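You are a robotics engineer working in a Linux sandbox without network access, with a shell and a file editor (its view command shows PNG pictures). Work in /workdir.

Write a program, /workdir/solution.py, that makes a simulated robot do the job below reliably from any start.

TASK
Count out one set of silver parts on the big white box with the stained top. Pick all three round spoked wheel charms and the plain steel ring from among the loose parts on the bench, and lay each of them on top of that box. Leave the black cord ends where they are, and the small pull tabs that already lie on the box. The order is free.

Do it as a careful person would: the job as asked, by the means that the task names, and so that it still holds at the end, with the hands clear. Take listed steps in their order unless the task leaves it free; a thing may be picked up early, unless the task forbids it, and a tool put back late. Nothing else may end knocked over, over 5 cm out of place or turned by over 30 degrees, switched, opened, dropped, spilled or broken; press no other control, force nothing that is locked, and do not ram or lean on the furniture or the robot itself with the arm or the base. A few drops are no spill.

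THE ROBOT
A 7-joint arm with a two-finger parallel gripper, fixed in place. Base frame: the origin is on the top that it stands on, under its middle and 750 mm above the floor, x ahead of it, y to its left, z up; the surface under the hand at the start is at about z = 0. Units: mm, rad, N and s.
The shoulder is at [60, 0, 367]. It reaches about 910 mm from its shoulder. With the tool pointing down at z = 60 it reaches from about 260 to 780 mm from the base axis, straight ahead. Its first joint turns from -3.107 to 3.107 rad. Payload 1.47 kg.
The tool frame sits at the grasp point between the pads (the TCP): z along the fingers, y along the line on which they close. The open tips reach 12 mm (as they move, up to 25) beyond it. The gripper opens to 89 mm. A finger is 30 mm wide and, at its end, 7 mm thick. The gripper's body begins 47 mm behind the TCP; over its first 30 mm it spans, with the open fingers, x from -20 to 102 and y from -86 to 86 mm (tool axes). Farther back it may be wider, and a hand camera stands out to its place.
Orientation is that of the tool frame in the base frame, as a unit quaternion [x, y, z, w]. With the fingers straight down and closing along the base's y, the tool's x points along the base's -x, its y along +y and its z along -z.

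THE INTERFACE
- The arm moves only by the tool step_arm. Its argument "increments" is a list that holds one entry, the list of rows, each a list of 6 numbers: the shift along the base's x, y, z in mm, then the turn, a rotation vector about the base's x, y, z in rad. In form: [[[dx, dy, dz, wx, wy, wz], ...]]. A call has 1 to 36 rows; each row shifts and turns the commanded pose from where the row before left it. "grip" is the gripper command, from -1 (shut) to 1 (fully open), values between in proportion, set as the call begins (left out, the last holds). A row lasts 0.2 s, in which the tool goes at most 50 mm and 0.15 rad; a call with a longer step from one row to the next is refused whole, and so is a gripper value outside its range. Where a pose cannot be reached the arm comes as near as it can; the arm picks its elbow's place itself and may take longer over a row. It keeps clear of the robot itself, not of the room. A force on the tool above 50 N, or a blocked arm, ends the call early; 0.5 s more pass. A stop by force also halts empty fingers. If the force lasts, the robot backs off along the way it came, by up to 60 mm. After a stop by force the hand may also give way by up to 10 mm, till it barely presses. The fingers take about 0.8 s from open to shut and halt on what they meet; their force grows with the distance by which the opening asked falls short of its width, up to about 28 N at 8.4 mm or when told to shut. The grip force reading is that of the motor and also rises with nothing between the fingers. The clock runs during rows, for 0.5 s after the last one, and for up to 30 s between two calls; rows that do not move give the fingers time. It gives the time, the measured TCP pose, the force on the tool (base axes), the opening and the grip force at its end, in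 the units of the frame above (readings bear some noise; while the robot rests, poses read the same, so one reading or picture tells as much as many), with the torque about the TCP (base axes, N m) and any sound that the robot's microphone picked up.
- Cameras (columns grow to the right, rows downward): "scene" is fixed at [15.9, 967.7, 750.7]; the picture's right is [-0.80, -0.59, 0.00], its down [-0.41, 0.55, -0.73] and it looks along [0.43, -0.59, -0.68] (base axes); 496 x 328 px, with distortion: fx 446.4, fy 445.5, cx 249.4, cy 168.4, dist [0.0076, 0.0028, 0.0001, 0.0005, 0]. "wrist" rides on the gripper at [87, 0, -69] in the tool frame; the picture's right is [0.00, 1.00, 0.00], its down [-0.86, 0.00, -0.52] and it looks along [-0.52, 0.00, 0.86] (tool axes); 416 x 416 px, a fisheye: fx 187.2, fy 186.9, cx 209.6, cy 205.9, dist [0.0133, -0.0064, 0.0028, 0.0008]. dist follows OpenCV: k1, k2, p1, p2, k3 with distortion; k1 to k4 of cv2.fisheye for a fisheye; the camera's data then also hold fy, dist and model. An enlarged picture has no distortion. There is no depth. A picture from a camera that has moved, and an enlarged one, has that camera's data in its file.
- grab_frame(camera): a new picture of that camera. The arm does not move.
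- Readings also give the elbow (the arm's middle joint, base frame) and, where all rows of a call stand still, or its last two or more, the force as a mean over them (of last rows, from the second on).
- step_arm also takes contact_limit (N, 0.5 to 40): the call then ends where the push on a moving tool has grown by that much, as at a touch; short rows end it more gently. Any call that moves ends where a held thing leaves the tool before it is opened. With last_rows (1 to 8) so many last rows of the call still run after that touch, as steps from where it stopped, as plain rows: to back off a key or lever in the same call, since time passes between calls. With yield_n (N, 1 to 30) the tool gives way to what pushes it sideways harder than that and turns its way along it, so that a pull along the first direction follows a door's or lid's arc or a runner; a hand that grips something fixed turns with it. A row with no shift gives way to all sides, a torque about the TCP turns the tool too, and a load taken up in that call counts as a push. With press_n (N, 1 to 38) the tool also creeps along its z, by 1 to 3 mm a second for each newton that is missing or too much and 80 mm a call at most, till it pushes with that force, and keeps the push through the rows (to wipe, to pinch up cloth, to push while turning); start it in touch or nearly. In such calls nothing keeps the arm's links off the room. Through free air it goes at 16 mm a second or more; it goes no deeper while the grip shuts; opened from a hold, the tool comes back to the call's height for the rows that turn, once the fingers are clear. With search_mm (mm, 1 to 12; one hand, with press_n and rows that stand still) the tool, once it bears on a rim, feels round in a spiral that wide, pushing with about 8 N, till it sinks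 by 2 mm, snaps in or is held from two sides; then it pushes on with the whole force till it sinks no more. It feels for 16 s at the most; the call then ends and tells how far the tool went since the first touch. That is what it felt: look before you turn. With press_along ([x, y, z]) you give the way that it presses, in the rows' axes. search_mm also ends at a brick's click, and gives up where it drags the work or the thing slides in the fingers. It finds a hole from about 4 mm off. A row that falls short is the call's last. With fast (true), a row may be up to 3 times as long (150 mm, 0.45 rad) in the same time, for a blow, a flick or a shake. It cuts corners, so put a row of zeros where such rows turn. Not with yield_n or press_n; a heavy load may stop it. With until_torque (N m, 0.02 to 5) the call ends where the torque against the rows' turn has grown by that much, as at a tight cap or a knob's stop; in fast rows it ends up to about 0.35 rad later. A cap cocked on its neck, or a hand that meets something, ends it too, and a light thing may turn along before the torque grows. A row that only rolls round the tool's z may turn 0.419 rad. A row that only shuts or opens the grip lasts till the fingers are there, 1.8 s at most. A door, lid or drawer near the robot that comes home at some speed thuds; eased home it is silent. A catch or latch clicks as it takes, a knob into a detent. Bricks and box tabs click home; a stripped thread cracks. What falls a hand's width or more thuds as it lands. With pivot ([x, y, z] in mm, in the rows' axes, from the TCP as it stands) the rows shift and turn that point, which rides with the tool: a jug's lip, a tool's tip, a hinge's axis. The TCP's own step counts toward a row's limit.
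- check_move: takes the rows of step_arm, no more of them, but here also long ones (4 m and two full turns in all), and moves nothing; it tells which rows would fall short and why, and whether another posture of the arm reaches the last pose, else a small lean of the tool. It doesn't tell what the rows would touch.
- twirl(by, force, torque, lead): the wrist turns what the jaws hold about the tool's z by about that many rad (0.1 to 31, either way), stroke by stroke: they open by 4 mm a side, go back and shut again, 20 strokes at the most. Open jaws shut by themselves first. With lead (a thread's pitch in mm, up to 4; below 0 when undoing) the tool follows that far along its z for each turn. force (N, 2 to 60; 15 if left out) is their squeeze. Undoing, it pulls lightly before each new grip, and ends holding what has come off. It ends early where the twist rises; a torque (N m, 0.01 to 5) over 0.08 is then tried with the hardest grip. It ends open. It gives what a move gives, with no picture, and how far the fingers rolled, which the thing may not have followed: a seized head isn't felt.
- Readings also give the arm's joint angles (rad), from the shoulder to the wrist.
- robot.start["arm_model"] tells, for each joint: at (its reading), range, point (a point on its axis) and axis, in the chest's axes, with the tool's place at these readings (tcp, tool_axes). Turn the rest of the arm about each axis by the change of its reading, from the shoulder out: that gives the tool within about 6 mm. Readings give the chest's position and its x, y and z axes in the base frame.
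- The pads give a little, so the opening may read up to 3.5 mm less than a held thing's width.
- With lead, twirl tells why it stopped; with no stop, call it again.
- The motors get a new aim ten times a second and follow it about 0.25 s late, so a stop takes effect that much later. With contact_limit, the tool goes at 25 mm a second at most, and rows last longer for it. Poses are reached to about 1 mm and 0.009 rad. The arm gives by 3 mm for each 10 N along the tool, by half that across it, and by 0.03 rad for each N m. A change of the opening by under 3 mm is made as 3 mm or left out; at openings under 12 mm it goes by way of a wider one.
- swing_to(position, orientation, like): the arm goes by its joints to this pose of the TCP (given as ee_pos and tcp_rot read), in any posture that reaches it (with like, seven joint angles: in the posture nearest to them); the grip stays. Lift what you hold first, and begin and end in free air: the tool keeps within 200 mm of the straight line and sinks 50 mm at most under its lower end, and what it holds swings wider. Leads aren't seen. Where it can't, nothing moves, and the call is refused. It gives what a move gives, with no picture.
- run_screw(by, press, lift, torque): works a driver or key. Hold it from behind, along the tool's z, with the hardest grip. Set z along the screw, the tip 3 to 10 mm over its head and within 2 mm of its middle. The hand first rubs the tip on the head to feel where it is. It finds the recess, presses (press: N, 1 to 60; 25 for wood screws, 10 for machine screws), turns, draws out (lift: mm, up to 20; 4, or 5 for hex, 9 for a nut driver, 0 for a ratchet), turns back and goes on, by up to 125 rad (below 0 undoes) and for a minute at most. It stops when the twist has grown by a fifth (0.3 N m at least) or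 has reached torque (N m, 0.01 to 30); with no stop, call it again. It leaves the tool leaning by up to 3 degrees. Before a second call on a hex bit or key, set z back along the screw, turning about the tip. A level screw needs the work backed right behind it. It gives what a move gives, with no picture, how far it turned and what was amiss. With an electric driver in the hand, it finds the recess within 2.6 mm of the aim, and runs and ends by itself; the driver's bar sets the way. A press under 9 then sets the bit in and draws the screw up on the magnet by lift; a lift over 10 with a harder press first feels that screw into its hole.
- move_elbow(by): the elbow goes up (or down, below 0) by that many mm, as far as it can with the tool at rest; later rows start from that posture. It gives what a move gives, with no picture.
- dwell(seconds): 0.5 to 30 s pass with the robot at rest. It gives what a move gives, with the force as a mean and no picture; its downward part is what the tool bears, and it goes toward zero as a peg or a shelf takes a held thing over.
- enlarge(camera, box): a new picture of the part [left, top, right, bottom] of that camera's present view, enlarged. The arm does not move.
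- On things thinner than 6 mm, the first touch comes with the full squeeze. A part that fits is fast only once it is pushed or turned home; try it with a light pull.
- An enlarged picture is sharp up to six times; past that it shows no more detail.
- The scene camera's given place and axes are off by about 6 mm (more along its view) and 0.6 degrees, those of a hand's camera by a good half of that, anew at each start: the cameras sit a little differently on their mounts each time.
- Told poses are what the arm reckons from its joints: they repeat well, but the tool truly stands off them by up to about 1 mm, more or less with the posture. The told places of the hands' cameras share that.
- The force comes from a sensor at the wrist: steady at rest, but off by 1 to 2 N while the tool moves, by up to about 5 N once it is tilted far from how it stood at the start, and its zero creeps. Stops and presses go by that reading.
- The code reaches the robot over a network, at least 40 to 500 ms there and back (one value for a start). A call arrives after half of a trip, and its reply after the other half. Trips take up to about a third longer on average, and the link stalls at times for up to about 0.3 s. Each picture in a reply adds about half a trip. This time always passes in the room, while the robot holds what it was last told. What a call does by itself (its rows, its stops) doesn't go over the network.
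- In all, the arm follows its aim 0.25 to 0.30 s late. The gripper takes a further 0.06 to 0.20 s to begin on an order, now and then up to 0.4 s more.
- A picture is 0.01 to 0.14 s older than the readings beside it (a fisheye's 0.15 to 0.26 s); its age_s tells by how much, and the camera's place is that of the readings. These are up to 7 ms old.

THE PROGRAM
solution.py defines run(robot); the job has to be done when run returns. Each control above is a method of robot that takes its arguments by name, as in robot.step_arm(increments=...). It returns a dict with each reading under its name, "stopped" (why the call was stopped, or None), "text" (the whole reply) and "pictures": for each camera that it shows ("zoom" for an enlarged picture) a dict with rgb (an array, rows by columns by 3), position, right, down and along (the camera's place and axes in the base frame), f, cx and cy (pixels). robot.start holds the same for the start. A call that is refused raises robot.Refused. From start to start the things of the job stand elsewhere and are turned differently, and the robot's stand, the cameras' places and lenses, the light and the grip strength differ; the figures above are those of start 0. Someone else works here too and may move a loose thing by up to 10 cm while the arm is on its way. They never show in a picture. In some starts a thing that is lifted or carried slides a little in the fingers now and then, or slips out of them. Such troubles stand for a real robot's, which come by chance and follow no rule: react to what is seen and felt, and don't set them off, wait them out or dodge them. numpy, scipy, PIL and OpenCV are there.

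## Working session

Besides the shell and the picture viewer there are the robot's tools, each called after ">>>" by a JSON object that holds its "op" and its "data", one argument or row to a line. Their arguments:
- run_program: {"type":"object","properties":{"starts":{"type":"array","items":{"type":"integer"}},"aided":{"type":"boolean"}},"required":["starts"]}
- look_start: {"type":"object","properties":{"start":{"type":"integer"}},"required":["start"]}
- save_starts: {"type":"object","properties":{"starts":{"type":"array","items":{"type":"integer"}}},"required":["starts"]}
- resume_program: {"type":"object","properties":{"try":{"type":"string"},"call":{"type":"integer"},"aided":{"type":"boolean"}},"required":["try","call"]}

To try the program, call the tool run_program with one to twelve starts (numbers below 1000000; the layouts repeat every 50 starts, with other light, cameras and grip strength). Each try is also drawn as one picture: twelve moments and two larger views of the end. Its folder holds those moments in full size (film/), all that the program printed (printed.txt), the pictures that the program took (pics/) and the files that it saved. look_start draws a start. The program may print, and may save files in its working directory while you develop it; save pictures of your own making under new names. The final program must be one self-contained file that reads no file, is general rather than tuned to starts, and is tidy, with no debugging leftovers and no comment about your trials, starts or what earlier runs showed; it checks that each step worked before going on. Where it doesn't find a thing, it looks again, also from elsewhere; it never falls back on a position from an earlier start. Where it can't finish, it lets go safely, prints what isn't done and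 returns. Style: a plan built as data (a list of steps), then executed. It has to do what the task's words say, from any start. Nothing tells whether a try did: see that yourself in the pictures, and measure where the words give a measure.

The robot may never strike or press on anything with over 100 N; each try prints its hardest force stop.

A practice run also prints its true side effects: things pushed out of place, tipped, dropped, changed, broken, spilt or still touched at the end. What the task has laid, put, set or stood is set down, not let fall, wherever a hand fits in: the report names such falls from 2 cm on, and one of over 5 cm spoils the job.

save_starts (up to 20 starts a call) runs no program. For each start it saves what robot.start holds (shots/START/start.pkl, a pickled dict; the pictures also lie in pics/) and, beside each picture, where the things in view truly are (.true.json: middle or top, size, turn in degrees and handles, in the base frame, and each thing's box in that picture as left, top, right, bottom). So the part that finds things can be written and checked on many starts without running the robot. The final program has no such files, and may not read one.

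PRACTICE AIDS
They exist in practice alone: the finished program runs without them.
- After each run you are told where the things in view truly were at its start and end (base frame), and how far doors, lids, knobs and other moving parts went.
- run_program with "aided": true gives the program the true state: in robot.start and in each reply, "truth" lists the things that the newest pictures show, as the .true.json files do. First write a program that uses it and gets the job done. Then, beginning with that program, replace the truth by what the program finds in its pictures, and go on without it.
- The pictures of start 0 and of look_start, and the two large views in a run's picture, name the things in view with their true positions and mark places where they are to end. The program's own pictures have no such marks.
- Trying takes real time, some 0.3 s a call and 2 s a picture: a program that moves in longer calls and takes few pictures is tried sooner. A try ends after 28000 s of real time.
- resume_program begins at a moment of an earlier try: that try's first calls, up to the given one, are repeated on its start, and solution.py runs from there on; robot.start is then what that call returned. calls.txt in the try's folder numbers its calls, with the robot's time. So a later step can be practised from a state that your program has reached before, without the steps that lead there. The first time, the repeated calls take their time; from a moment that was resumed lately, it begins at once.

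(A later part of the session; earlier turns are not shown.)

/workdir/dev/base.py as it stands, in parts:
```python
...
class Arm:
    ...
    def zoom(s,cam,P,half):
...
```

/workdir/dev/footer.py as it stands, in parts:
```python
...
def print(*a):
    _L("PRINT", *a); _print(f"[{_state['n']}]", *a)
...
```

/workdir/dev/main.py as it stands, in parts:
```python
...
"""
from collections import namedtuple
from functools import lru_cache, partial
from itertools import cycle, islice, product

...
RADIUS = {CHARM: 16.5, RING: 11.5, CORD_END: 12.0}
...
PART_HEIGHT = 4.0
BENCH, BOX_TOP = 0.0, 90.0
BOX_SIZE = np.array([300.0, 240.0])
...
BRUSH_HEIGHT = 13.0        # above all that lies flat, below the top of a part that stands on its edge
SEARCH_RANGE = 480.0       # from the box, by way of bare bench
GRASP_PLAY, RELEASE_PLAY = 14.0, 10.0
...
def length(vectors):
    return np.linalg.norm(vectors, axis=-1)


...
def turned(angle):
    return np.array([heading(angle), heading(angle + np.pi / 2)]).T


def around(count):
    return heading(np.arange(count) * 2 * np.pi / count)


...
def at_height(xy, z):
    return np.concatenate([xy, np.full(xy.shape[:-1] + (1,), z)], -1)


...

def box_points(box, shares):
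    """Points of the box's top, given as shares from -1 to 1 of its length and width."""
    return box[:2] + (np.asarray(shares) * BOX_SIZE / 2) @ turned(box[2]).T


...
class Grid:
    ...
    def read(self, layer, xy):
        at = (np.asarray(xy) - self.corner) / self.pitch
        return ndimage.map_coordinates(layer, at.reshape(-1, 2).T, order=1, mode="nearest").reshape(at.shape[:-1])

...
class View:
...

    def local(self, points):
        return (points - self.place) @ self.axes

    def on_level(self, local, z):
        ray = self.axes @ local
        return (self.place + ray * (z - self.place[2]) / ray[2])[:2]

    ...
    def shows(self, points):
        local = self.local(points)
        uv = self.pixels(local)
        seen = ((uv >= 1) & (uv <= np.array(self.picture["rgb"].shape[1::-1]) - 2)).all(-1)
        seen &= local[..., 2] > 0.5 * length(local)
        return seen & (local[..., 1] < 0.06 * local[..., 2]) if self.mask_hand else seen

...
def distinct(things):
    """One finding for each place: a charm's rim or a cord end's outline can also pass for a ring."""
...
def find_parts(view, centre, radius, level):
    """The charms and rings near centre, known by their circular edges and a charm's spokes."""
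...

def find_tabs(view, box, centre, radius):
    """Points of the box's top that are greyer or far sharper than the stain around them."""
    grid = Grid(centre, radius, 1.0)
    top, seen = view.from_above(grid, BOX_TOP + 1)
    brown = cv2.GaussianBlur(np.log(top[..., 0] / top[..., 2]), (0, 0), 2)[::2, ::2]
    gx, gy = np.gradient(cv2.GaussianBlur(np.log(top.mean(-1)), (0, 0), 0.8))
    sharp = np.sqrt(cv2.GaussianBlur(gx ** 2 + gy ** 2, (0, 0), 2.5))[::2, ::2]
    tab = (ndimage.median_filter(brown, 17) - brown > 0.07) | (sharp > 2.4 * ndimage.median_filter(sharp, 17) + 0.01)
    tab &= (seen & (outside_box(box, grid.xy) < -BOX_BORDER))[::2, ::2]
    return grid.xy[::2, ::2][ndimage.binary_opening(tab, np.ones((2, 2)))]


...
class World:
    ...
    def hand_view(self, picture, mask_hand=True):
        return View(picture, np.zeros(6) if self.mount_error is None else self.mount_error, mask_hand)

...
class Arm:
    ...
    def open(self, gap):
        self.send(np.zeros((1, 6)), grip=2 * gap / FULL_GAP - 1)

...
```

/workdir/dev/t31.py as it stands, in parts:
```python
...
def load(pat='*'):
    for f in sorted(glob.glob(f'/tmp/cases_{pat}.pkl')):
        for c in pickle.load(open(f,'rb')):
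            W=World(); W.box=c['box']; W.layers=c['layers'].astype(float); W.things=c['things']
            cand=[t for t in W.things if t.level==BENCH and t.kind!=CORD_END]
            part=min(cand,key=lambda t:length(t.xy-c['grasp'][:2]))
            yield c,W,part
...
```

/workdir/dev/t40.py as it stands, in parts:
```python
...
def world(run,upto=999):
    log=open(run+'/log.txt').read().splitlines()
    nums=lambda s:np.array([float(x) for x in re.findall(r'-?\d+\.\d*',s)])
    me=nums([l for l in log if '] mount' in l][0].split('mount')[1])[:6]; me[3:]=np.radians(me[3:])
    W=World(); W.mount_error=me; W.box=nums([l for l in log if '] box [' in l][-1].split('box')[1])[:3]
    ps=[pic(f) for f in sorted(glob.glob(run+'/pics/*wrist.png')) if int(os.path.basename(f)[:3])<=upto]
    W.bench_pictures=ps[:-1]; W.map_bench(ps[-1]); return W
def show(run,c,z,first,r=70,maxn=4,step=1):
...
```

>>> {"op": "run_program", "data": {
  "starts": [5,42,45,48,49],
  "aided": true
}}

```text
start 5: the program ran to its end; ended at 899 s after 386 calls; force stops 0; side effects: cord end was pushed out of place; cord end was pushed out of place; cord end was pushed out of place; cord end was pushed out of place; cord end was pushed out of place; cord end was pushed out of place; picture: runs/044_start5/film.png
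truly, at the start (base frame, mm): wheel charm middle [360.0, 439.0, 2.0], turned 39.0 degrees; white counting box top top [723.0, 340.0, 90.0], turned -138.0 degrees; wheel charm middle [559.0, 504.0, 2.0], turned 96.0 degrees; wheel charm middle [230.0, 347.0, 2.0], turned -7.0 degrees; steel ring middle [313.0, 404.0, 2.0], turned 169.0 degrees; zip pull tab middle [452.0, 206.0, 16.0], turned -70.0 degrees; zip pull tab middle [451.0, 230.0, 11.0], turned 153.0 degrees; long zip puller middle [425.0, 199.0, 17.0], turned -43.0 degrees; cord end middle [452.0, 246.0, 9.0], turned 32.0 degrees; cord end middle [430.0, 235.0, 9.0], turned 39.0 degrees; cord end middle [464.0, 262.0, 9.0], turned -20.0 degrees; teardrop zip puller middle [463.0, 207.0, 14.0], turned 167.0 degrees; zip pull tab middle [488.0, 222.0, 16.0], turned 125.0 degrees; zip pull tab middle [414.0, 199.0, 14.0], turned 19.0 degrees; cord end middle [434.0, 221.0, 9.0], turned 27.0 degrees; cord end middle [472.0, 236.0, 9.0], turned -30.0 degrees
truly, at the end (base frame, mm): wheel charm middle [659.0, 385.0, 92.0], turned -111.0 degrees; white counting box top top [727.0, 342.0, 90.0], turned -138.0 degrees; wheel charm middle [613.0, 346.0, 92.0], turned -148.0 degrees; wheel charm middle [661.0, 329.0, 92.0], turned -121.0 degrees; steel ring middle [585.0, 329.0, 92.0], turned 169.0 degrees; zip pull tab middle [437.0, 168.0, 16.0], turned 177.0 degrees; long zip puller middle [440.0, 201.0, 17.0], turned -44.0 degrees; zip pull tab middle [429.0, 202.0, 14.0], turned 18.0 degrees; zip pull tab middle [402.0, 131.0, 14.0], turned -38.0 degrees; zip pull tab middle [425.0, 121.0, 16.0], turned -161.0 degrees; open parts carton middle [539.0, 134.0, 72.0], turned -136.0 degrees; cord end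 middle [398.0, 169.0, 9.0], turned 5.0 degrees; cord end middle [397.0, 182.0, 9.0], turned -18.0 degrees; cord end middle [406.0, 157.0, 9.0], turned -10.0 degrees; cord end middle [410.0, 188.0, 9.0], turned -35.0 degrees; cord end middle [421.0, 164.0, 9.0], turned -22.0 degrees
stand: stopped in row 36: the arm was blocked (forearm on something outside); the commanded pose is now the measured one
stood [639. 460.] 27
stand: stopped in row 1: the arm was blocked (forearm on something outside); the commanded pose is now the measured one
stood [586. 428.] 39
stood [537. 394.] 46
standing: [([637.0, 456.0, 16.0], -116.0, 90), ([534.0, 391.0, 16.0], -121.0, 90), ([584.0, 427.0, 16.0], -121.0, 90)]
topple [536. 391.] wall 45.0 (30, 52, [-40.0, 21.0]) [([534.0, 391.0, 16.0], -121.0, 90), ([584.0, 427.0, 16.0], -121.0, 90)] -> [([520.0, 400.0, 2.0], -85.0, 180), ([584.0, 427.0, 16.0], -121.0, 90)]
topple [586. 427.] wall 38.0 (22, 15, [-32.0, 18.0]) [([637.0, 456.0, 16.0], -116.0, 90), ([584.0, 427.0, 16.0], -121.0, 90)] -> [([637.0, 456.0, 16.0], -116.0, 90), ([570.0, 436.0, 2.0], -50.0, 180)]
[259] lay wheel charm 2 of 3 on the box: stopped in row 13: the held thing left the tool; the commanded pose is now the measured one
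topple [639. 457.] wall 26.0 (10, 60, [-23.0, 11.0]) [([637.0, 456.0, 16.0], -116.0, 90)] -> [([623.0, 463.0, 2.0], -80.0, 180)]

start 42: the program ran to its end; ended at 706 s after 340 calls; force stops 0; side effects: none; picture: runs/044_start42/film.png
truly, at the start (base frame, mm): wheel charm middle [300.0, 351.0, 2.0], turned -69.0 degrees; white counting box top top [688.0, 305.0, 90.0], turned -138.0 degrees; wheel charm middle [360.0, 467.0, 2.0], turned -135.0 degrees; wheel charm middle [290.0, 218.0, 2.0], turned -171.0 degrees; steel ring middle [419.0, 383.0, 2.0], turned -87.0 degrees; cord end middle [226.0, 410.0, 5.0], turned -95.0 degrees; cord end middle [396.0, 424.0, 5.0], turned -135.0 degrees; cord end middle [348.0, 144.0, 9.0], turned -16.0 degrees
truly, at the end (base frame, mm): wheel charm middle [615.0, 346.0, 92.0], turned -77.0 degrees; white counting box top top [688.0, 305.0, 90.0], turned -138.0 degrees; wheel charm middle [611.0, 411.0, 15.0], turned -2.0 degrees; wheel charm middle [580.0, 316.0, 92.0], turned 16.0 degrees; steel ring middle [549.0, 294.0, 92.0], turned -148.0 degrees; zip pull tab middle [582.0, 241.0, 91.0], turned -65.0 degrees; zip pull tab middle [642.0, 217.0, 91.0], turned 16.0 degrees; zip pull tab middle [662.0, 233.0, 91.0], turned 150.0 degrees; open parts carton middle [491.0, 99.0, 72.0], turned -135.0 degrees; zip pull tab middle [535.0, 164.0, 15.0], turned -42.0 degrees; zip pull tab middle [508.0, 197.0, 16.0], turned 85.0 degrees; zip pull tab middle [559.0, 133.0, 14.0], turned -122.0 degrees; white counting box middle [688.0, 305.0, 45.0], turned -138.0 degrees; teardrop zip puller middle [536.0, 127.0, 14.0], turned -155.0 degrees; zip pull tab middle [488.0, 203.0, 14.0],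 turned -169.0 degrees; long zip puller middle [554.0, 94.0, 15.0], turned 125.0 degrees
stood [607. 420.] 19
stood [543. 402.] 49
stood [507. 353.] 36
standing: [([543.0, 403.0, 16.0], 34.0, 90), ([604.0, 416.0, 16.0], 56.0, 90), ([507.0, 351.0, 16.0], 40.0, 90)]
topple [508. 353.] wall 35.0 (22, 60, [-25.0, 27.0]) [([543.0, 403.0, 16.0], 34.0, 90), ([507.0, 351.0, 16.0], 40.0, 90)] -> [([543.0, 403.0, 16.0], 34.0, 90), ([496.0, 364.0, 2.0], 76.0, 180)]
topple [544. 405.] wall 50.0 (30, 15, [-26.0, 37.0]) [([543.0, 403.0, 16.0], 34.0, 90), ([604.0, 416.0, 16.0], 56.0, 90)] -> [([534.0, 417.0, 2.0], -2.0, 180), ([604.0, 416.0, 16.0], 56.0, 90)]
topple [605. 420.] wall 21.0 (5, 25, [-14.0, 14.0]) [([604.0, 416.0, 16.0], 56.0, 90)] -> [([611.0, 411.0, 15.0], -2.0, 59)]
topple [482. 287.] wall 18.0 None [] -> []
[283] lay wheel charm 3 of 3 on the box: the hand cannot get at what may be a part on its edge
topple [ 10. 526.] wall 539.0 (30, 0, [-17.0, 42.0]) [] -> []
[340] Not done: lay wheel charm 3 of 3 on the box

start 45: the program ran to its end; ended at 229 s after 167 calls; force stops 0; side effects: wheel charm was dropped, not set down; picture: runs/044_start45/film.png
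truly, at the start (base frame, mm): wheel charm middle [306.0, 329.0, 2.0], turned 76.0 degrees; white counting box top top [671.0, 651.0, 90.0], turned -93.0 degrees; wheel charm middle [373.0, 308.0, 2.0], turned -91.0 degrees; wheel charm middle [332.0, 248.0, 2.0], turned 68.0 degrees; steel ring middle [344.0, 477.0, 2.0], turned 130.0 degrees
truly, at the end (base frame, mm): wheel charm middle [306.0, 329.0, 2.0], turned 76.0 degrees; white counting box top top [671.0, 651.0, 90.0], turned -93.0 degrees; wheel charm middle [373.0, 308.0, 2.0], turned -91.0 degrees; wheel charm middle [424.0, 525.0, 2.0], turned 21.0 degrees; steel ring middle [584.0, 564.0, 92.0], turned 132.0 degrees; cord end middle [543.0, 413.0, 9.0], turned 25.0 degrees; cord end middle [545.0, 393.0, 9.0], turned 77.0 degrees; zip pull tab middle [556.0, 382.0, 11.0], turned -162.0 degrees; zip pull tab middle [641.0, 532.0, 91.0], turned -20.0 degrees; zip pull tab middle [574.0, 365.0, 16.0], turned -25.0 degrees; long zip puller middle [560.0, 341.0, 17.0], turned 2.0 degrees; zip pull tab middle [552.0, 334.0, 14.0], turned 64.0 degrees; zip pull tab middle [573.0, 441.0, 14.0], turned 142.0 degrees; zip pull tab middle [588.0, 401.0, 16.0], turned 170.0 degrees; teardrop zip puller middle [581.0, 374.0, 14.0], turned -148.0 degrees; zip pull tab middle [580.0, 411.0, 9.0], turned -170.0 degrees
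stand: the hand did not get there
stand: the hand did not get there
stand: the hand did not get there
stand: the hand did not get there
stand: the hand did not get there
standing: [([306.0, 329.0, 2.0], 76.0, 0), ([373.0, 308.0, 2.0], -91.0, 0), ([424.0, 525.0, 2.0], 21.0, 0)]
[126] lay wheel charm 1 of 3 on the box: the hand did not get there
[129] lay wheel charm 1 of 3 on the box: the hand did not get there
[132] lay wheel charm 1 of 3 on the box: the hand did not get there
[135] lay wheel charm 1 of 3 on the box: the hand did not get there
[138] lay wheel charm 1 of 3 on the box: the hand did not get there
[141] lay wheel charm 1 of 3 on the box: the hand did not get there
[144] lay wheel charm 1 of 3 on the box: the hand did not get there
[147] lay wheel charm 1 of 3 on the box: the hand did not get there
[150] lay wheel charm 1 of 3 on the box: the hand did not get there
[153] lay wheel charm 1 of 3 on the box: the hand did not get there
[156] lay wheel charm 1 of 3 on the box: the hand did not get there
[159] lay wheel charm 1 of 3 on the box: the hand did not get there
[162] lay wheel charm 1 of 3 on the box: the hand did not get there
[165] lay wheel charm 1 of 3 on the box: the hand did not get there
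[167] Not done: lay wheel charm 1 of 3 on the box

start 48: the program ran to its end; ended at 1305 s after 549 calls; force stops 0; side effects: steel ring was dropped, not set down; steel ring was let fall 7 cm into its place; picture: runs/044_start48/film.png
truly, at the start (base frame, mm): wheel charm middle [353.0, 406.0, 2.0], turned -171.0 degrees; white counting box top top [671.0, 651.0, 90.0], turned -93.0 degrees; wheel charm middle [318.0, 520.0, 2.0], turned -67.0 degrees; wheel charm middle [440.0, 540.0, 2.0], turned 40.0 degrees; steel ring middle [361.0, 245.0, 2.0], turned 93.0 degrees; small glue bottle middle [590.0, 113.0, 9.0], turned -109.0 degrees; cord end middle [614.0, 255.0, 9.0], turned 20.0 degrees; zip pull tab middle [609.0, 276.0, 16.0], turned -115.0 degrees; cord end middle [599.0, 281.0, 9.0], turned -36.0 degrees; zip pull tab middle [618.0, 285.0, 15.0], turned 164.0 degrees; blue tissue pack middle [714.0, 120.0, 23.0]; cord end middle [637.0, 261.0, 9.0], turned -66.0 degrees; zip pull tab middle [643.0, 283.0, 15.0], turned 39.0 degrees; zip pull tab middle [593.0, 331.0, 16.0], turned 10.0 degrees; teardrop zip puller middle [611.0, 314.0, 12.0], turned 80.0 degrees; cord end middle [671.0, 256.0, 9.0], turned 73.0 degrees
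truly, at the end (base frame, mm): wheel charm middle [640.0, 567.0, 92.0], turned -112.0 degrees; white counting box top top [671.0, 651.0, 90.0], turned -93.0 degrees; wheel charm middle [588.0, 622.0, 92.0], turned 85.0 degrees; wheel charm middle [592.0, 571.0, 92.0], turned 12.0 degrees; steel ring middle [545.0, 635.0, 11.0], turned -64.0 degrees; cord end middle [270.0, 400.0, 5.0], turned -50.0 degrees; cord end middle [380.0, 530.0, 5.0], turned -90.0 degrees
[73] lay steel ring 1 of 1 on the box: stopped in row 15: the held thing left the tool; the commanded pose is now the measured one
topple [ 36. 447.] wall 509.0 (30, 0, [-9.0, 44.0]) [] -> []
stood [516. 675.] 34
missed
stood [496. 556.] 47
standing: [([497.0, 555.0, 16.0], -80.0, 90), ([519.0, 672.0, 16.0], 122.0, 90), ([440.0, 540.0, 2.0], 40.0, 0)]
[280] lay wheel charm 1 of 3 on the box: stopped in row 8: the held thing left the tool; the commanded pose is now the measured one
[293] lay wheel charm 1 of 3 on the box: the wheel charm is no longer where it was
topple [495. 554.] wall 49.0 (30, -30, [-42.0, -16.0]) [([497.0, 555.0, 16.0], -80.0, 90)] -> [([481.0, 552.0, 2.0], -116.0, 180)]
topple [ 47. 250.] wall 558.0 (30, -30, [-37.0, 25.0]) [] -> []
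[549] Not done: count 1 steel ring on the box

start 49: the program ran to its end; ended at 634 s after 306 calls; force stops 0; side effects: none; picture: runs/044_start49/film.png
truly, at the start (base frame, mm): wheel charm middle [309.0, 391.0, 2.0], turned -165.0 degrees; white counting box top top [723.0, 340.0, 90.0], turned -138.0 degrees; wheel charm middle [549.0, 488.0, 2.0], turned -160.0 degrees; wheel charm middle [404.0, 537.0, 2.0], turned -1.0 degrees; steel ring middle [501.0, 573.0, 2.0], turned 78.0 degrees; cord end middle [431.0, 460.0, 5.0], turned -135.0 degrees
truly, at the end (base frame, mm): wheel charm middle [640.0, 367.0, 92.0], turned 31.0 degrees; white counting box top top [723.0, 340.0, 90.0], turned -138.0 degrees; wheel charm middle [693.0, 352.0, 92.0], turned 6.0 degrees; wheel charm middle [672.0, 401.0, 92.0], turned -116.0 degrees; steel ring middle [606.0, 349.0, 92.0], turned 69.0 degrees; open parts carton middle [526.0, 134.0, 72.0], turned -135.0 degrees; zip pull tab middle [414.0, 118.0, 16.0], turned -160.0 degrees; zip pull tab middle [423.0, 166.0, 15.0], turned 178.0 degrees; zip pull tab middle [441.0, 168.0, 16.0], turned -35.0 degrees; zip pull tab middle [426.0, 118.0, 15.0], turned 119.0 degrees; zip pull tab middle [389.0, 128.0, 14.0], turned -36.0 degrees; long zip puller middle [425.0, 199.0, 17.0], turned -43.0 degrees; long zip puller middle [461.0, 173.0, 18.0], turned -20.0 degrees; zip pull tab middle [442.0, 155.0, 13.0], turned -17.0 degrees; teardrop zip puller middle [442.0, 144.0, 12.0], turned 35.0 degrees; zip pull tab middle [414.0, 199.0, 14.0], turned 19.0 degrees
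stood [638. 461.] 28
stood [583. 432.] 43
stood [545. 386.] 34
standing: [([543.0, 385.0, 16.0], 50.0, 90), ([648.0, 456.0, 2.0], 5.0, 0), ([587.0, 437.0, 16.0], 44.0, 90)]
topple [545. 385.] wall 33.0 (22, 60, [-30.0, 22.0]) [([543.0, 385.0, 16.0], 50.0, 90), ([587.0, 437.0, 16.0], 44.0, 90)] -> [([530.0, 395.0, 2.0], 87.0, 180), ([587.0, 437.0, 16.0], 44.0, 90)]
[196] lay wheel charm 1 of 3 on the box: stopped in row 15: the held thing left the tool; the commanded pose is now the measured one
topple [589. 438.] wall 43.0 (30, 60, [-32.0, 32.0]) [([648.0, 456.0, 2.0], 5.0, 0), ([587.0, 437.0, 16.0], 44.0, 90)] -> [([648.0, 456.0, 2.0], 5.0, 0), ([576.0, 449.0, 2.0], -28.0, 180)]
```

```bash
cd /workdir && cp dev/main.py solution.py
```

```text
(no output)
```

```bash
cd /workdir && grep -h "GO FAILED" runs/044_start45/log.txt | cut -c1-330 | sed -n '1,3p;8p;14p'; grep -n -B4 -m1 "GO FAILED" runs/044_start45/log.txt | cut -c1-200; echo; grep -h "GO FAILED" runs/044_start5/log.txt | cut -c1-330 | head -2; grep -h "GO FAILED" runs/044_start48/log.txt | cut -c1-200 | head -3; grep -h "route" runs/044_start48/log.txt | head -1
```

```text
[110 t=176.8] GO FAILED to [428.33 623.71 180.     3.69  -0.49] at [455.95 413.43 179.43   3.2    0.25] az 0.8069872214801075 wrist 545.8362180578246 J [3.061, -1.386, -1.566, 1.41, -1.152, 1.677, -1.854] elbow [351.0, 29.0, 420.9] clock: 176.8
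[113 t=180.1] GO FAILED to [486.95 415.46 300.     3.2    0.25] at [458.15 412.15 184.73   3.2    0.25] az 0.8026741323960391 wrist 610.0525306783969 J [3.06, -1.377, -1.56, 1.403, -1.145, 1.682, -1.852] elbow [350.8, 29.0, 423.9] clock: 180.1
[116 t=182.8] GO FAILED to [487.13 413.81 300.     3.2    0.25] at [460.45 411.85 189.93   3.2    0.25] az 0.7994315649662826 wrist 608.8373430350719 J [3.063, -1.37, -1.557, 1.389, -1.14, 1.691, -1.859] elbow [350.0, 30.0, 426.0] clock: 182.8
[132 t=196.5] GO FAILED to [490.69 409.94 300.     3.18   0.24] at [467.68 408.99 210.19   3.18   0.24] az 0.7869933614254849 wrist 607.0961988429625 J [3.06, -1.323, -1.562, 1.367, -1.098, 1.693, -1.868] elbow [347.1, 29.2, 439.2] clock: 196.5
[150 t=212.9] GO FAILED to [490.95 407.16 300.     3.17   0.24] at [474.33 406.06 226.58   3.17   0.24] az 0.7753165930466068 wrist 605.3202322996755 J [3.063, -1.232, -1.632, 1.339, -0.997, 1.663, -1.904] elbow [341.0, 31.0, 462.0] clock: 212.9
36-[105 t=168.5] send 8 {'contact_limit': 3} -> [326.62 249.9   12.64   2.65   1.08] gap 46.9 F [1.3, -1.5, 3.2] stopped in row 7: the force on the tool changed by as much a
37-[107 t=171.7] send 5 {'press_n': 3, 'press_along': [0, 0, -1], 'grip': -1} -> [327.19 250.45  14.65   2.65   1.08] gap 33.3 F [1.2, -1.7, 2.6] 
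38-[109 t=174.4] POSTURE [2.429, -1.161, -1.998, 1.733, -0.155, 1.555, -2.087] [301.0, -145.0, 464.1] [421.9, 199.2, 191.4]
39-[110 t=176.8] POSTURE [3.061, -1.386, -1.566, 1.41, -1.152, 1.677, -1.854] [351.0, 29.0, 420.9] [461.8, 413.8, 202.7]
40:[110 t=176.8] GO FAILED to [428.33 623.71 180.     3.69  -0.49] at [455.95 413.43 179.43   3.2    0.25] az 0.8069872214801075 wrist 545.8362180578246 J [3.061, -1.386, -1.566, 1.41, -1.152, 1.677, 

[83 t=170.5] GO FAILED to [560.81 503.85  23.24   0.61   1.08] at [559.11 506.89  47.89   0.62   1.1 ] az 0.7931319105689907 wrist 519.5680303616538 J [1.435, 1.401, -0.737, 1.77, 0.164, -0.764, 0.817] elbow [134.9, 288.1, 378.0] clock: 170.5
[117 t=258.6] GO FAILED to [561.15 503.75  23.24   0.61   1.08] at [563.78 514.47  42.27   0.62   1.11] az 0.7958988779074522 wrist 519.7126571123306 J [1.429, 1.435, -0.744, 1.717, 0.18, -0.744, 0.819] elbow [137.1, 288.0, 369.0] clock: 258.6
[73 t=150.8] GO FAILED to [580.51 565.51 109.12   1.09   0.21] at [553.36 574.98 106.39   1.09   0.2 ] az 0.8616501939682315 wrist 639.9781523124395 J [0.829, 1.147, 0.04, 0.885, 0.014, 0.913, -0.257]
[280 t=643.6] GO FAILED to [583.65 555.92 109.12   1.34   0.21] at [475.36 619.36  54.91   1.34   0.21] az 0.9800514033625186 wrist 640.8071516629327 J [0.927, 1.18, 0.063, 0.976, 0.028, 0.794, -0.414
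[63 t=117.8] route [[359.5, 245.3, 16.0, 1.1, 0.0], [452.7, 612.0, 19.1, 1.1, 0.2], [509.1, 591.5, 109.1, 1.1, 0.2], [580.5, 565.5, 109.1, 1.1, 0.2]]
```

```bash
cd /workdir/dev && cat > t43.py <<'EOF'
from t40 import *
import io,contextlib
with contextlib.redirect_stdout(io.StringIO()) as o:
    a=show('../runs/044_start48',(545,635),11.,95,r=50,maxn=6,step=2)
    b=show('../runs/044_start42',(611,411),13.,335,r=50,maxn=6)
print('\n'.join(l[:150] for l in o.getvalue().splitlines()[:40]))
cv2.imwrite('m1.png',np.vstack([a,b]))
EOF
python3 t43.py
```

```text
Traceback (most recent call last):
  File "/workdir/dev/t43.py", line 5, in <module>
    b=show('../runs/044_start42',(611,411),13.,335,r=50,maxn=6)
  File "/workdir/dev/t40.py", line 24, in show
    while len(ims)<maxn: ims.append(ims[0]*0)
                                    ~~~^^^
IndexError: list index out of range
```

View /workdir/dev/m1.png

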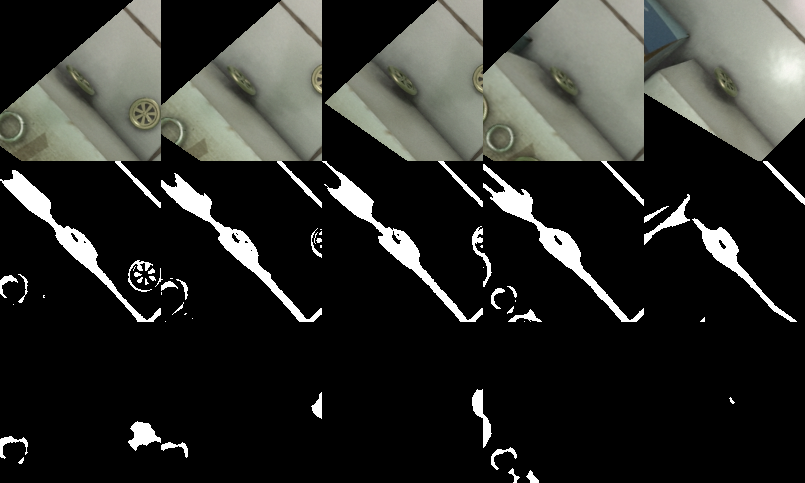

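```bash
cd /workdir/dev && sed -i 's/13.,335/13.,300/' t43.py && python3 t43.py; python3 - <<'EOF'
import pickle,numpy as np
from scipy.spatial.transform import Rotation as R
m=pickle.load(open('/workdir/shots/5/start.pkl','rb'))['arm_model']
print({k:(v if k!='joints' else None) for k,v in m.items()} if isinstance(m,dict) else type(m))
js=m['joints']
def fk(q):
    pts=[np.array(j['point'],float) for j in js]+[np.array(m['tcp'],float)]; ax=[np.array(j['axis'],float) for j in js]
    for i,j in enumerate(js):
        r=R.from_rotvec(ax[i]*(q[i]-j['at']))
        for k in range(i+1,8): pts[k]=pts[i]+r.apply(pts[k]-pts[i])
        for k in range(i+1,7): ax[k]=r.apply(ax[k])
    return (np.array(pts)+[0,0,367]).round()
print(fk([1.435,1.401,-0.737,1.77,0.164,-0.764,0.817]).tolist())
EOF
```

```text
107 [482. 640. 350.] [] []
168 [409. 680. 349.] [] []
189 [353. 592. 350.] [] [('steel ring', array([550., 636.]), 0.46)]
231 [355. 566. 269.] [] [('steel ring', array([547., 635.]), 0.45)]
261 [356. 565. 270.] [] [('steel ring', array([547., 636.]), 0.56)]
283 [356. 566. 269.] [] [('steel ring', array([548., 635.]), 0.49)]
313 [355. 566. 270.] [] [('steel ring', array([548., 635.]), 0.51)]
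337 [415. 578. 270.] [] [('steel ring', array([547., 637.]), 0.58)]
387 [374. 601. 270.] [] [('steel ring', array([550., 636.]), 0.59)]
403 [363. 608. 270.] [] [('steel ring', array([551., 636.]), 0.59)]
408 [375. 601. 270.] [] [('steel ring', array([549., 635.]), 0.61)]
424 [365. 609. 270.] [] [('steel ring', array([551., 636.]), 0.59)]
428 [366. 600. 270.] [] [('steel ring', array([551., 636.]), 0.56)]
474 [342. 601. 350.] [] [('steel ring', array([548., 635.]), 0.52)]
486 [407. 576. 270.] [] [('steel ring', array([548., 637.]), 0.55)]
491 [397. 582. 270.] [] [('steel ring', array([548., 637.]), 0.58)]
503 [368. 585. 271.] [] [('steel ring', array([550., 637.]), 0.58)]
533 [354. 592. 350.] [] [('steel ring', array([549., 636.]), 0.49)]
309 [652. 496. 274.] [] []
318 [493. 644. 355.] [] [('wheel charm', array([617., 405.]), 0.34)]
330 [637. 506. 353.] [] []
{'at': [0.46478, 0.04835, 0.14731, 2.22896, -0.00942, 0.86376, -2.52235], 'range': [[-3.05433, 3.05433], [-2.02458, 2.05949], [-3.05433, 3.05433], [-0.05236, 3.15905], [-3.05433, 3.05433], [-1.65806, 3.10669], [-3.05433, 3.05433]], 'point': [[60.0, 0.0, 0.0], [60.0, 0.0, 0.0], [72.7, 6.4, 292.7], [115.6, 36.5, 290.2], [369.4, 216.0, 126.9], [369.4, 216.0, 126.9], [431.4, 260.1, 30.0]], 'axis': [[0.0, 0.0, 1.0], [-0.4482, 0.8939, 0.0], [0.0433, 0.0217, 0.9988], [-0.5744, 0.8185, 0.0071], [0.6202, 0.4409, -0.6488], [-0.5794, 0.815, -0.0001], [0.0008, 0.0005, -1.0]], 'slides': [False, False, False, False, False, False, False], 'tcp': [431.6, 260.2, -119.8], 'tool_axes': [[-1.0, 0.0012, -0.0008], [0.0012, 1.0, 0.0005], [0.0008, 0.0005, -1.0]]}Traceback (most recent call last):
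  File "<stdin>", line 5, in <module>
KeyError: 'joints'
```

View /workdir/dev/m1.png

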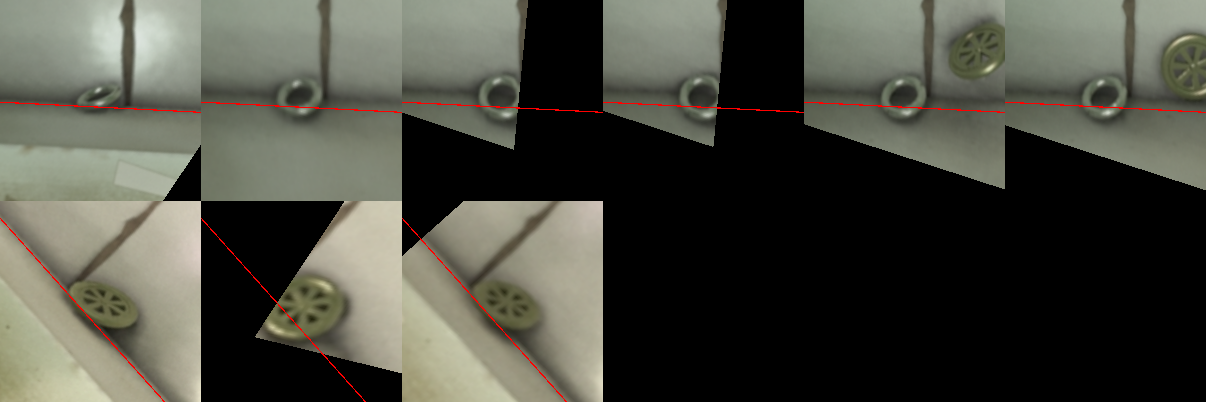

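```bash
cd /workdir/dev && python3 - <<'EOF'
s=open('main.py').read()
s=s.replace('''from collections import namedtuple
''','''from collections import namedtuple
from copy import copy
''')
s=s.replace('''def box_points(box, shares):''','''def nearest_wall(box, xy):
    """The point on the box's outline that is nearest to xy, and the direction in which that wall faces."""
    offset = (xy - box[:2]) @ turned(box[2])
    side = (np.abs(offset) - BOX_SIZE / 2).argmax()
    shares = (offset / (BOX_SIZE / 2)).clip(-1, 1)
    shares[side] = np.sign(shares[side])
    return box_points(box, shares), shares[side] * turned(box[2])[:, side]


def box_points(box, shares):''')
s=s.replace('''    def local(self, points):
        return (points - self.place) @ self.axes
''','''    def swung(self, pivot, turn):
        """The same picture as if its camera had been swung about the pivot by that rotation vector."""
        view, rotation = copy(self), Rotation.from_rotvec(turn).as_matrix()
        view.place, view.axes = pivot + rotation @ (self.place - pivot), rotation @ self.axes
        return view

    def local(self, points):
        return (points - self.place) @ self.axes
''')
s=s.replace('''def find_tabs(view, box, centre, radius):''','''def find_leaning_parts(view, foot, facing, radius):
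    """The parts that stand close before a wall or lean on it: they show as round in planes tilted up against it."""
    pivot, parts = at_height(foot + 10 * facing, BRUSH_HEIGHT), []
    for tilt in np.radians([50, 70, 90]):
        square_on = view.swung(pivot, tilt * np.cross(at_height(facing, 0.0), [0, 0, 1]))
        for part in find_parts(square_on, pivot[:2], radius, pivot[2] - PART_HEIGHT / 2):
            xy = view.on_level(square_on.local(at_height(part.xy, pivot[2])), RADIUS[part.kind] * np.sin(tilt))
            parts.append(part._replace(xy=xy, level=BENCH))
    return [part for part in distinct(parts) if -4 < (part.xy - foot) @ facing < WALL_ZONE]


def find_tabs(view, box, centre, radius):''')
s=s.replace('''SEARCH_RANGE = 480.0 ''','''WALL_ZONE = 25.0           # nearer to the box than this, no finger gets behind such a part
SEARCH_RANGE = 480.0 ''')
open('main.py','w').write(s)
EOF
cat > t44.py <<'EOF'
from t40 import *
import main,t37
main.WALL_ZONE=40
for run,W,c,first,last in (('044_start48',None,(545,635),95,999),('044_start42',None,(611,411),300,999),('042_start41',None,(553,364),230,999),('037_start40',t37.world(233),(701,517),175,999)):
    run='../runs/'+run; W=W or world(run); c=np.array(c,float); print(run,c); foot,n=nearest_wall(W.box,c); last_place=None
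    for f in sorted(glob.glob(run+'/pics/*zoom.png')):
        k=int(os.path.basename(f)[:3]); v=W.hand_view(pic(f))
        if not first<=k<=last or not v.shows(at_height(c+18*around(4),13.)).all() or v.place[2]>400: continue
        if last_place is not None and length(v.place-last_place)<25: continue
        last_place=v.place; t=time.time()
        r=find_leaning_parts(v,foot,n,130)
        print('  ',k,'angle',round(np.degrees(np.arctan2((v.place[:2]-c)@n,v.place[2]))),[(p.kind[:2],(p.xy-c).round().tolist(),round(p.score,2)) for p in r],round(time.time()-t,1))
EOF
python3 t44.py | cut -c1-170
```

```text
../runs/044_start48 [545. 635.]
   107 angle 10 [] 1.5
   168 angle 22 [('st', [-2.0, -0.0], 0.43)] 1.5
   189 angle 28 [('st', [-1.0, -0.0], 0.46)] 1.5
   337 angle 25 [('st', [-1.0, 1.0], 0.55)] 1.6
   387 angle 32 [('st', [-0.0, 0.0], 0.59)] 1.6
   474 angle 30 [('st', [-1.0, -0.0], 0.54)] 1.6
   486 angle 26 [('st', [-1.0, 1.0], 0.56)] 1.6
   503 angle 33 [('st', [-0.0, 0.0], 0.59)] 1.6
   533 angle 28 [('st', [-1.0, 0.0], 0.49)] 1.6
../runs/044_start42 [611. 411.]
   309 angle 7 [('wh', [0.0, 2.0], 0.52)] 1.7
   330 angle 9 [('wh', [0.0, 2.0], 0.49)] 1.7
../runs/042_start41 [553. 364.]
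   231 angle 14 [] 1.7
   244 angle 8 [('wh', [47.0, 53.0], 0.49)] 1.7
   303 angle 14 [] 1.6
   330 angle 14 [] 1.7
   342 angle 15 [] 1.6
../runs/037_start40 [701. 517.]
   186 angle 12 [] 1.6
   233 angle 17 [] 1.7
   285 angle 23 [('wh', [-0.0, 2.0], 0.37)] 1.7
   320 angle 18 [] 1.7
   343 angle 4 [] 1.6
   389 angle 4 [] 1.6
   417 angle 23 [('wh', [-1.0, 2.0], 0.4)] 1.6
```

```bash
cd /workdir && md5sum solution.py dev/main.py dev/main_v8.py && wc -l dev/main.py dev/main_v8.py && ls && ls dev | head -100
```

```text
ac45350a7a07aac52e7981db490f1a9b  solution.py
86a93a2f8898dcb3e14a513f1e8b29c5  dev/main.py
2960d6659072b26620161e0403eca839  dev/main_v8.py
  1124 dev/main.py
  1087 dev/main_v8.py
  2211 total
dev
pics
runs
shots
solution.py
start0
base.py
blobs.pkl
box0.py
ds.py
exp.py
footer.py
h_resume.py
h_slide.py
h_stand.py
m.py
m1.png
m2.png
main.py
main_v3.py
main_v4.py
main_v5.py
main_v6.py
main_v7.py
main_v8.py
meas.py
mk.sh
mont.py
t1.py
t10.py
t11.py
t12.py
t13.py
t14.py
t15.py
t16.py
t17.py
t18.py
t19.py
t2.py
t20.py
t21.py
t22.py
t23.py
t24.py
t25.py
t26.py
t27.py
t28.py
t29.py
t3.py
t30.py
t31.py
t32.py
t33.py
t34.py
t35.py
t36.py
t37.py
t38.py
t39.py
t4.py
t40.py
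t41.py
t42.py
t43.py
t44.py
t5.py
t6.py
t7.py
t8.py
t9.py
tab.py
vis.py
```

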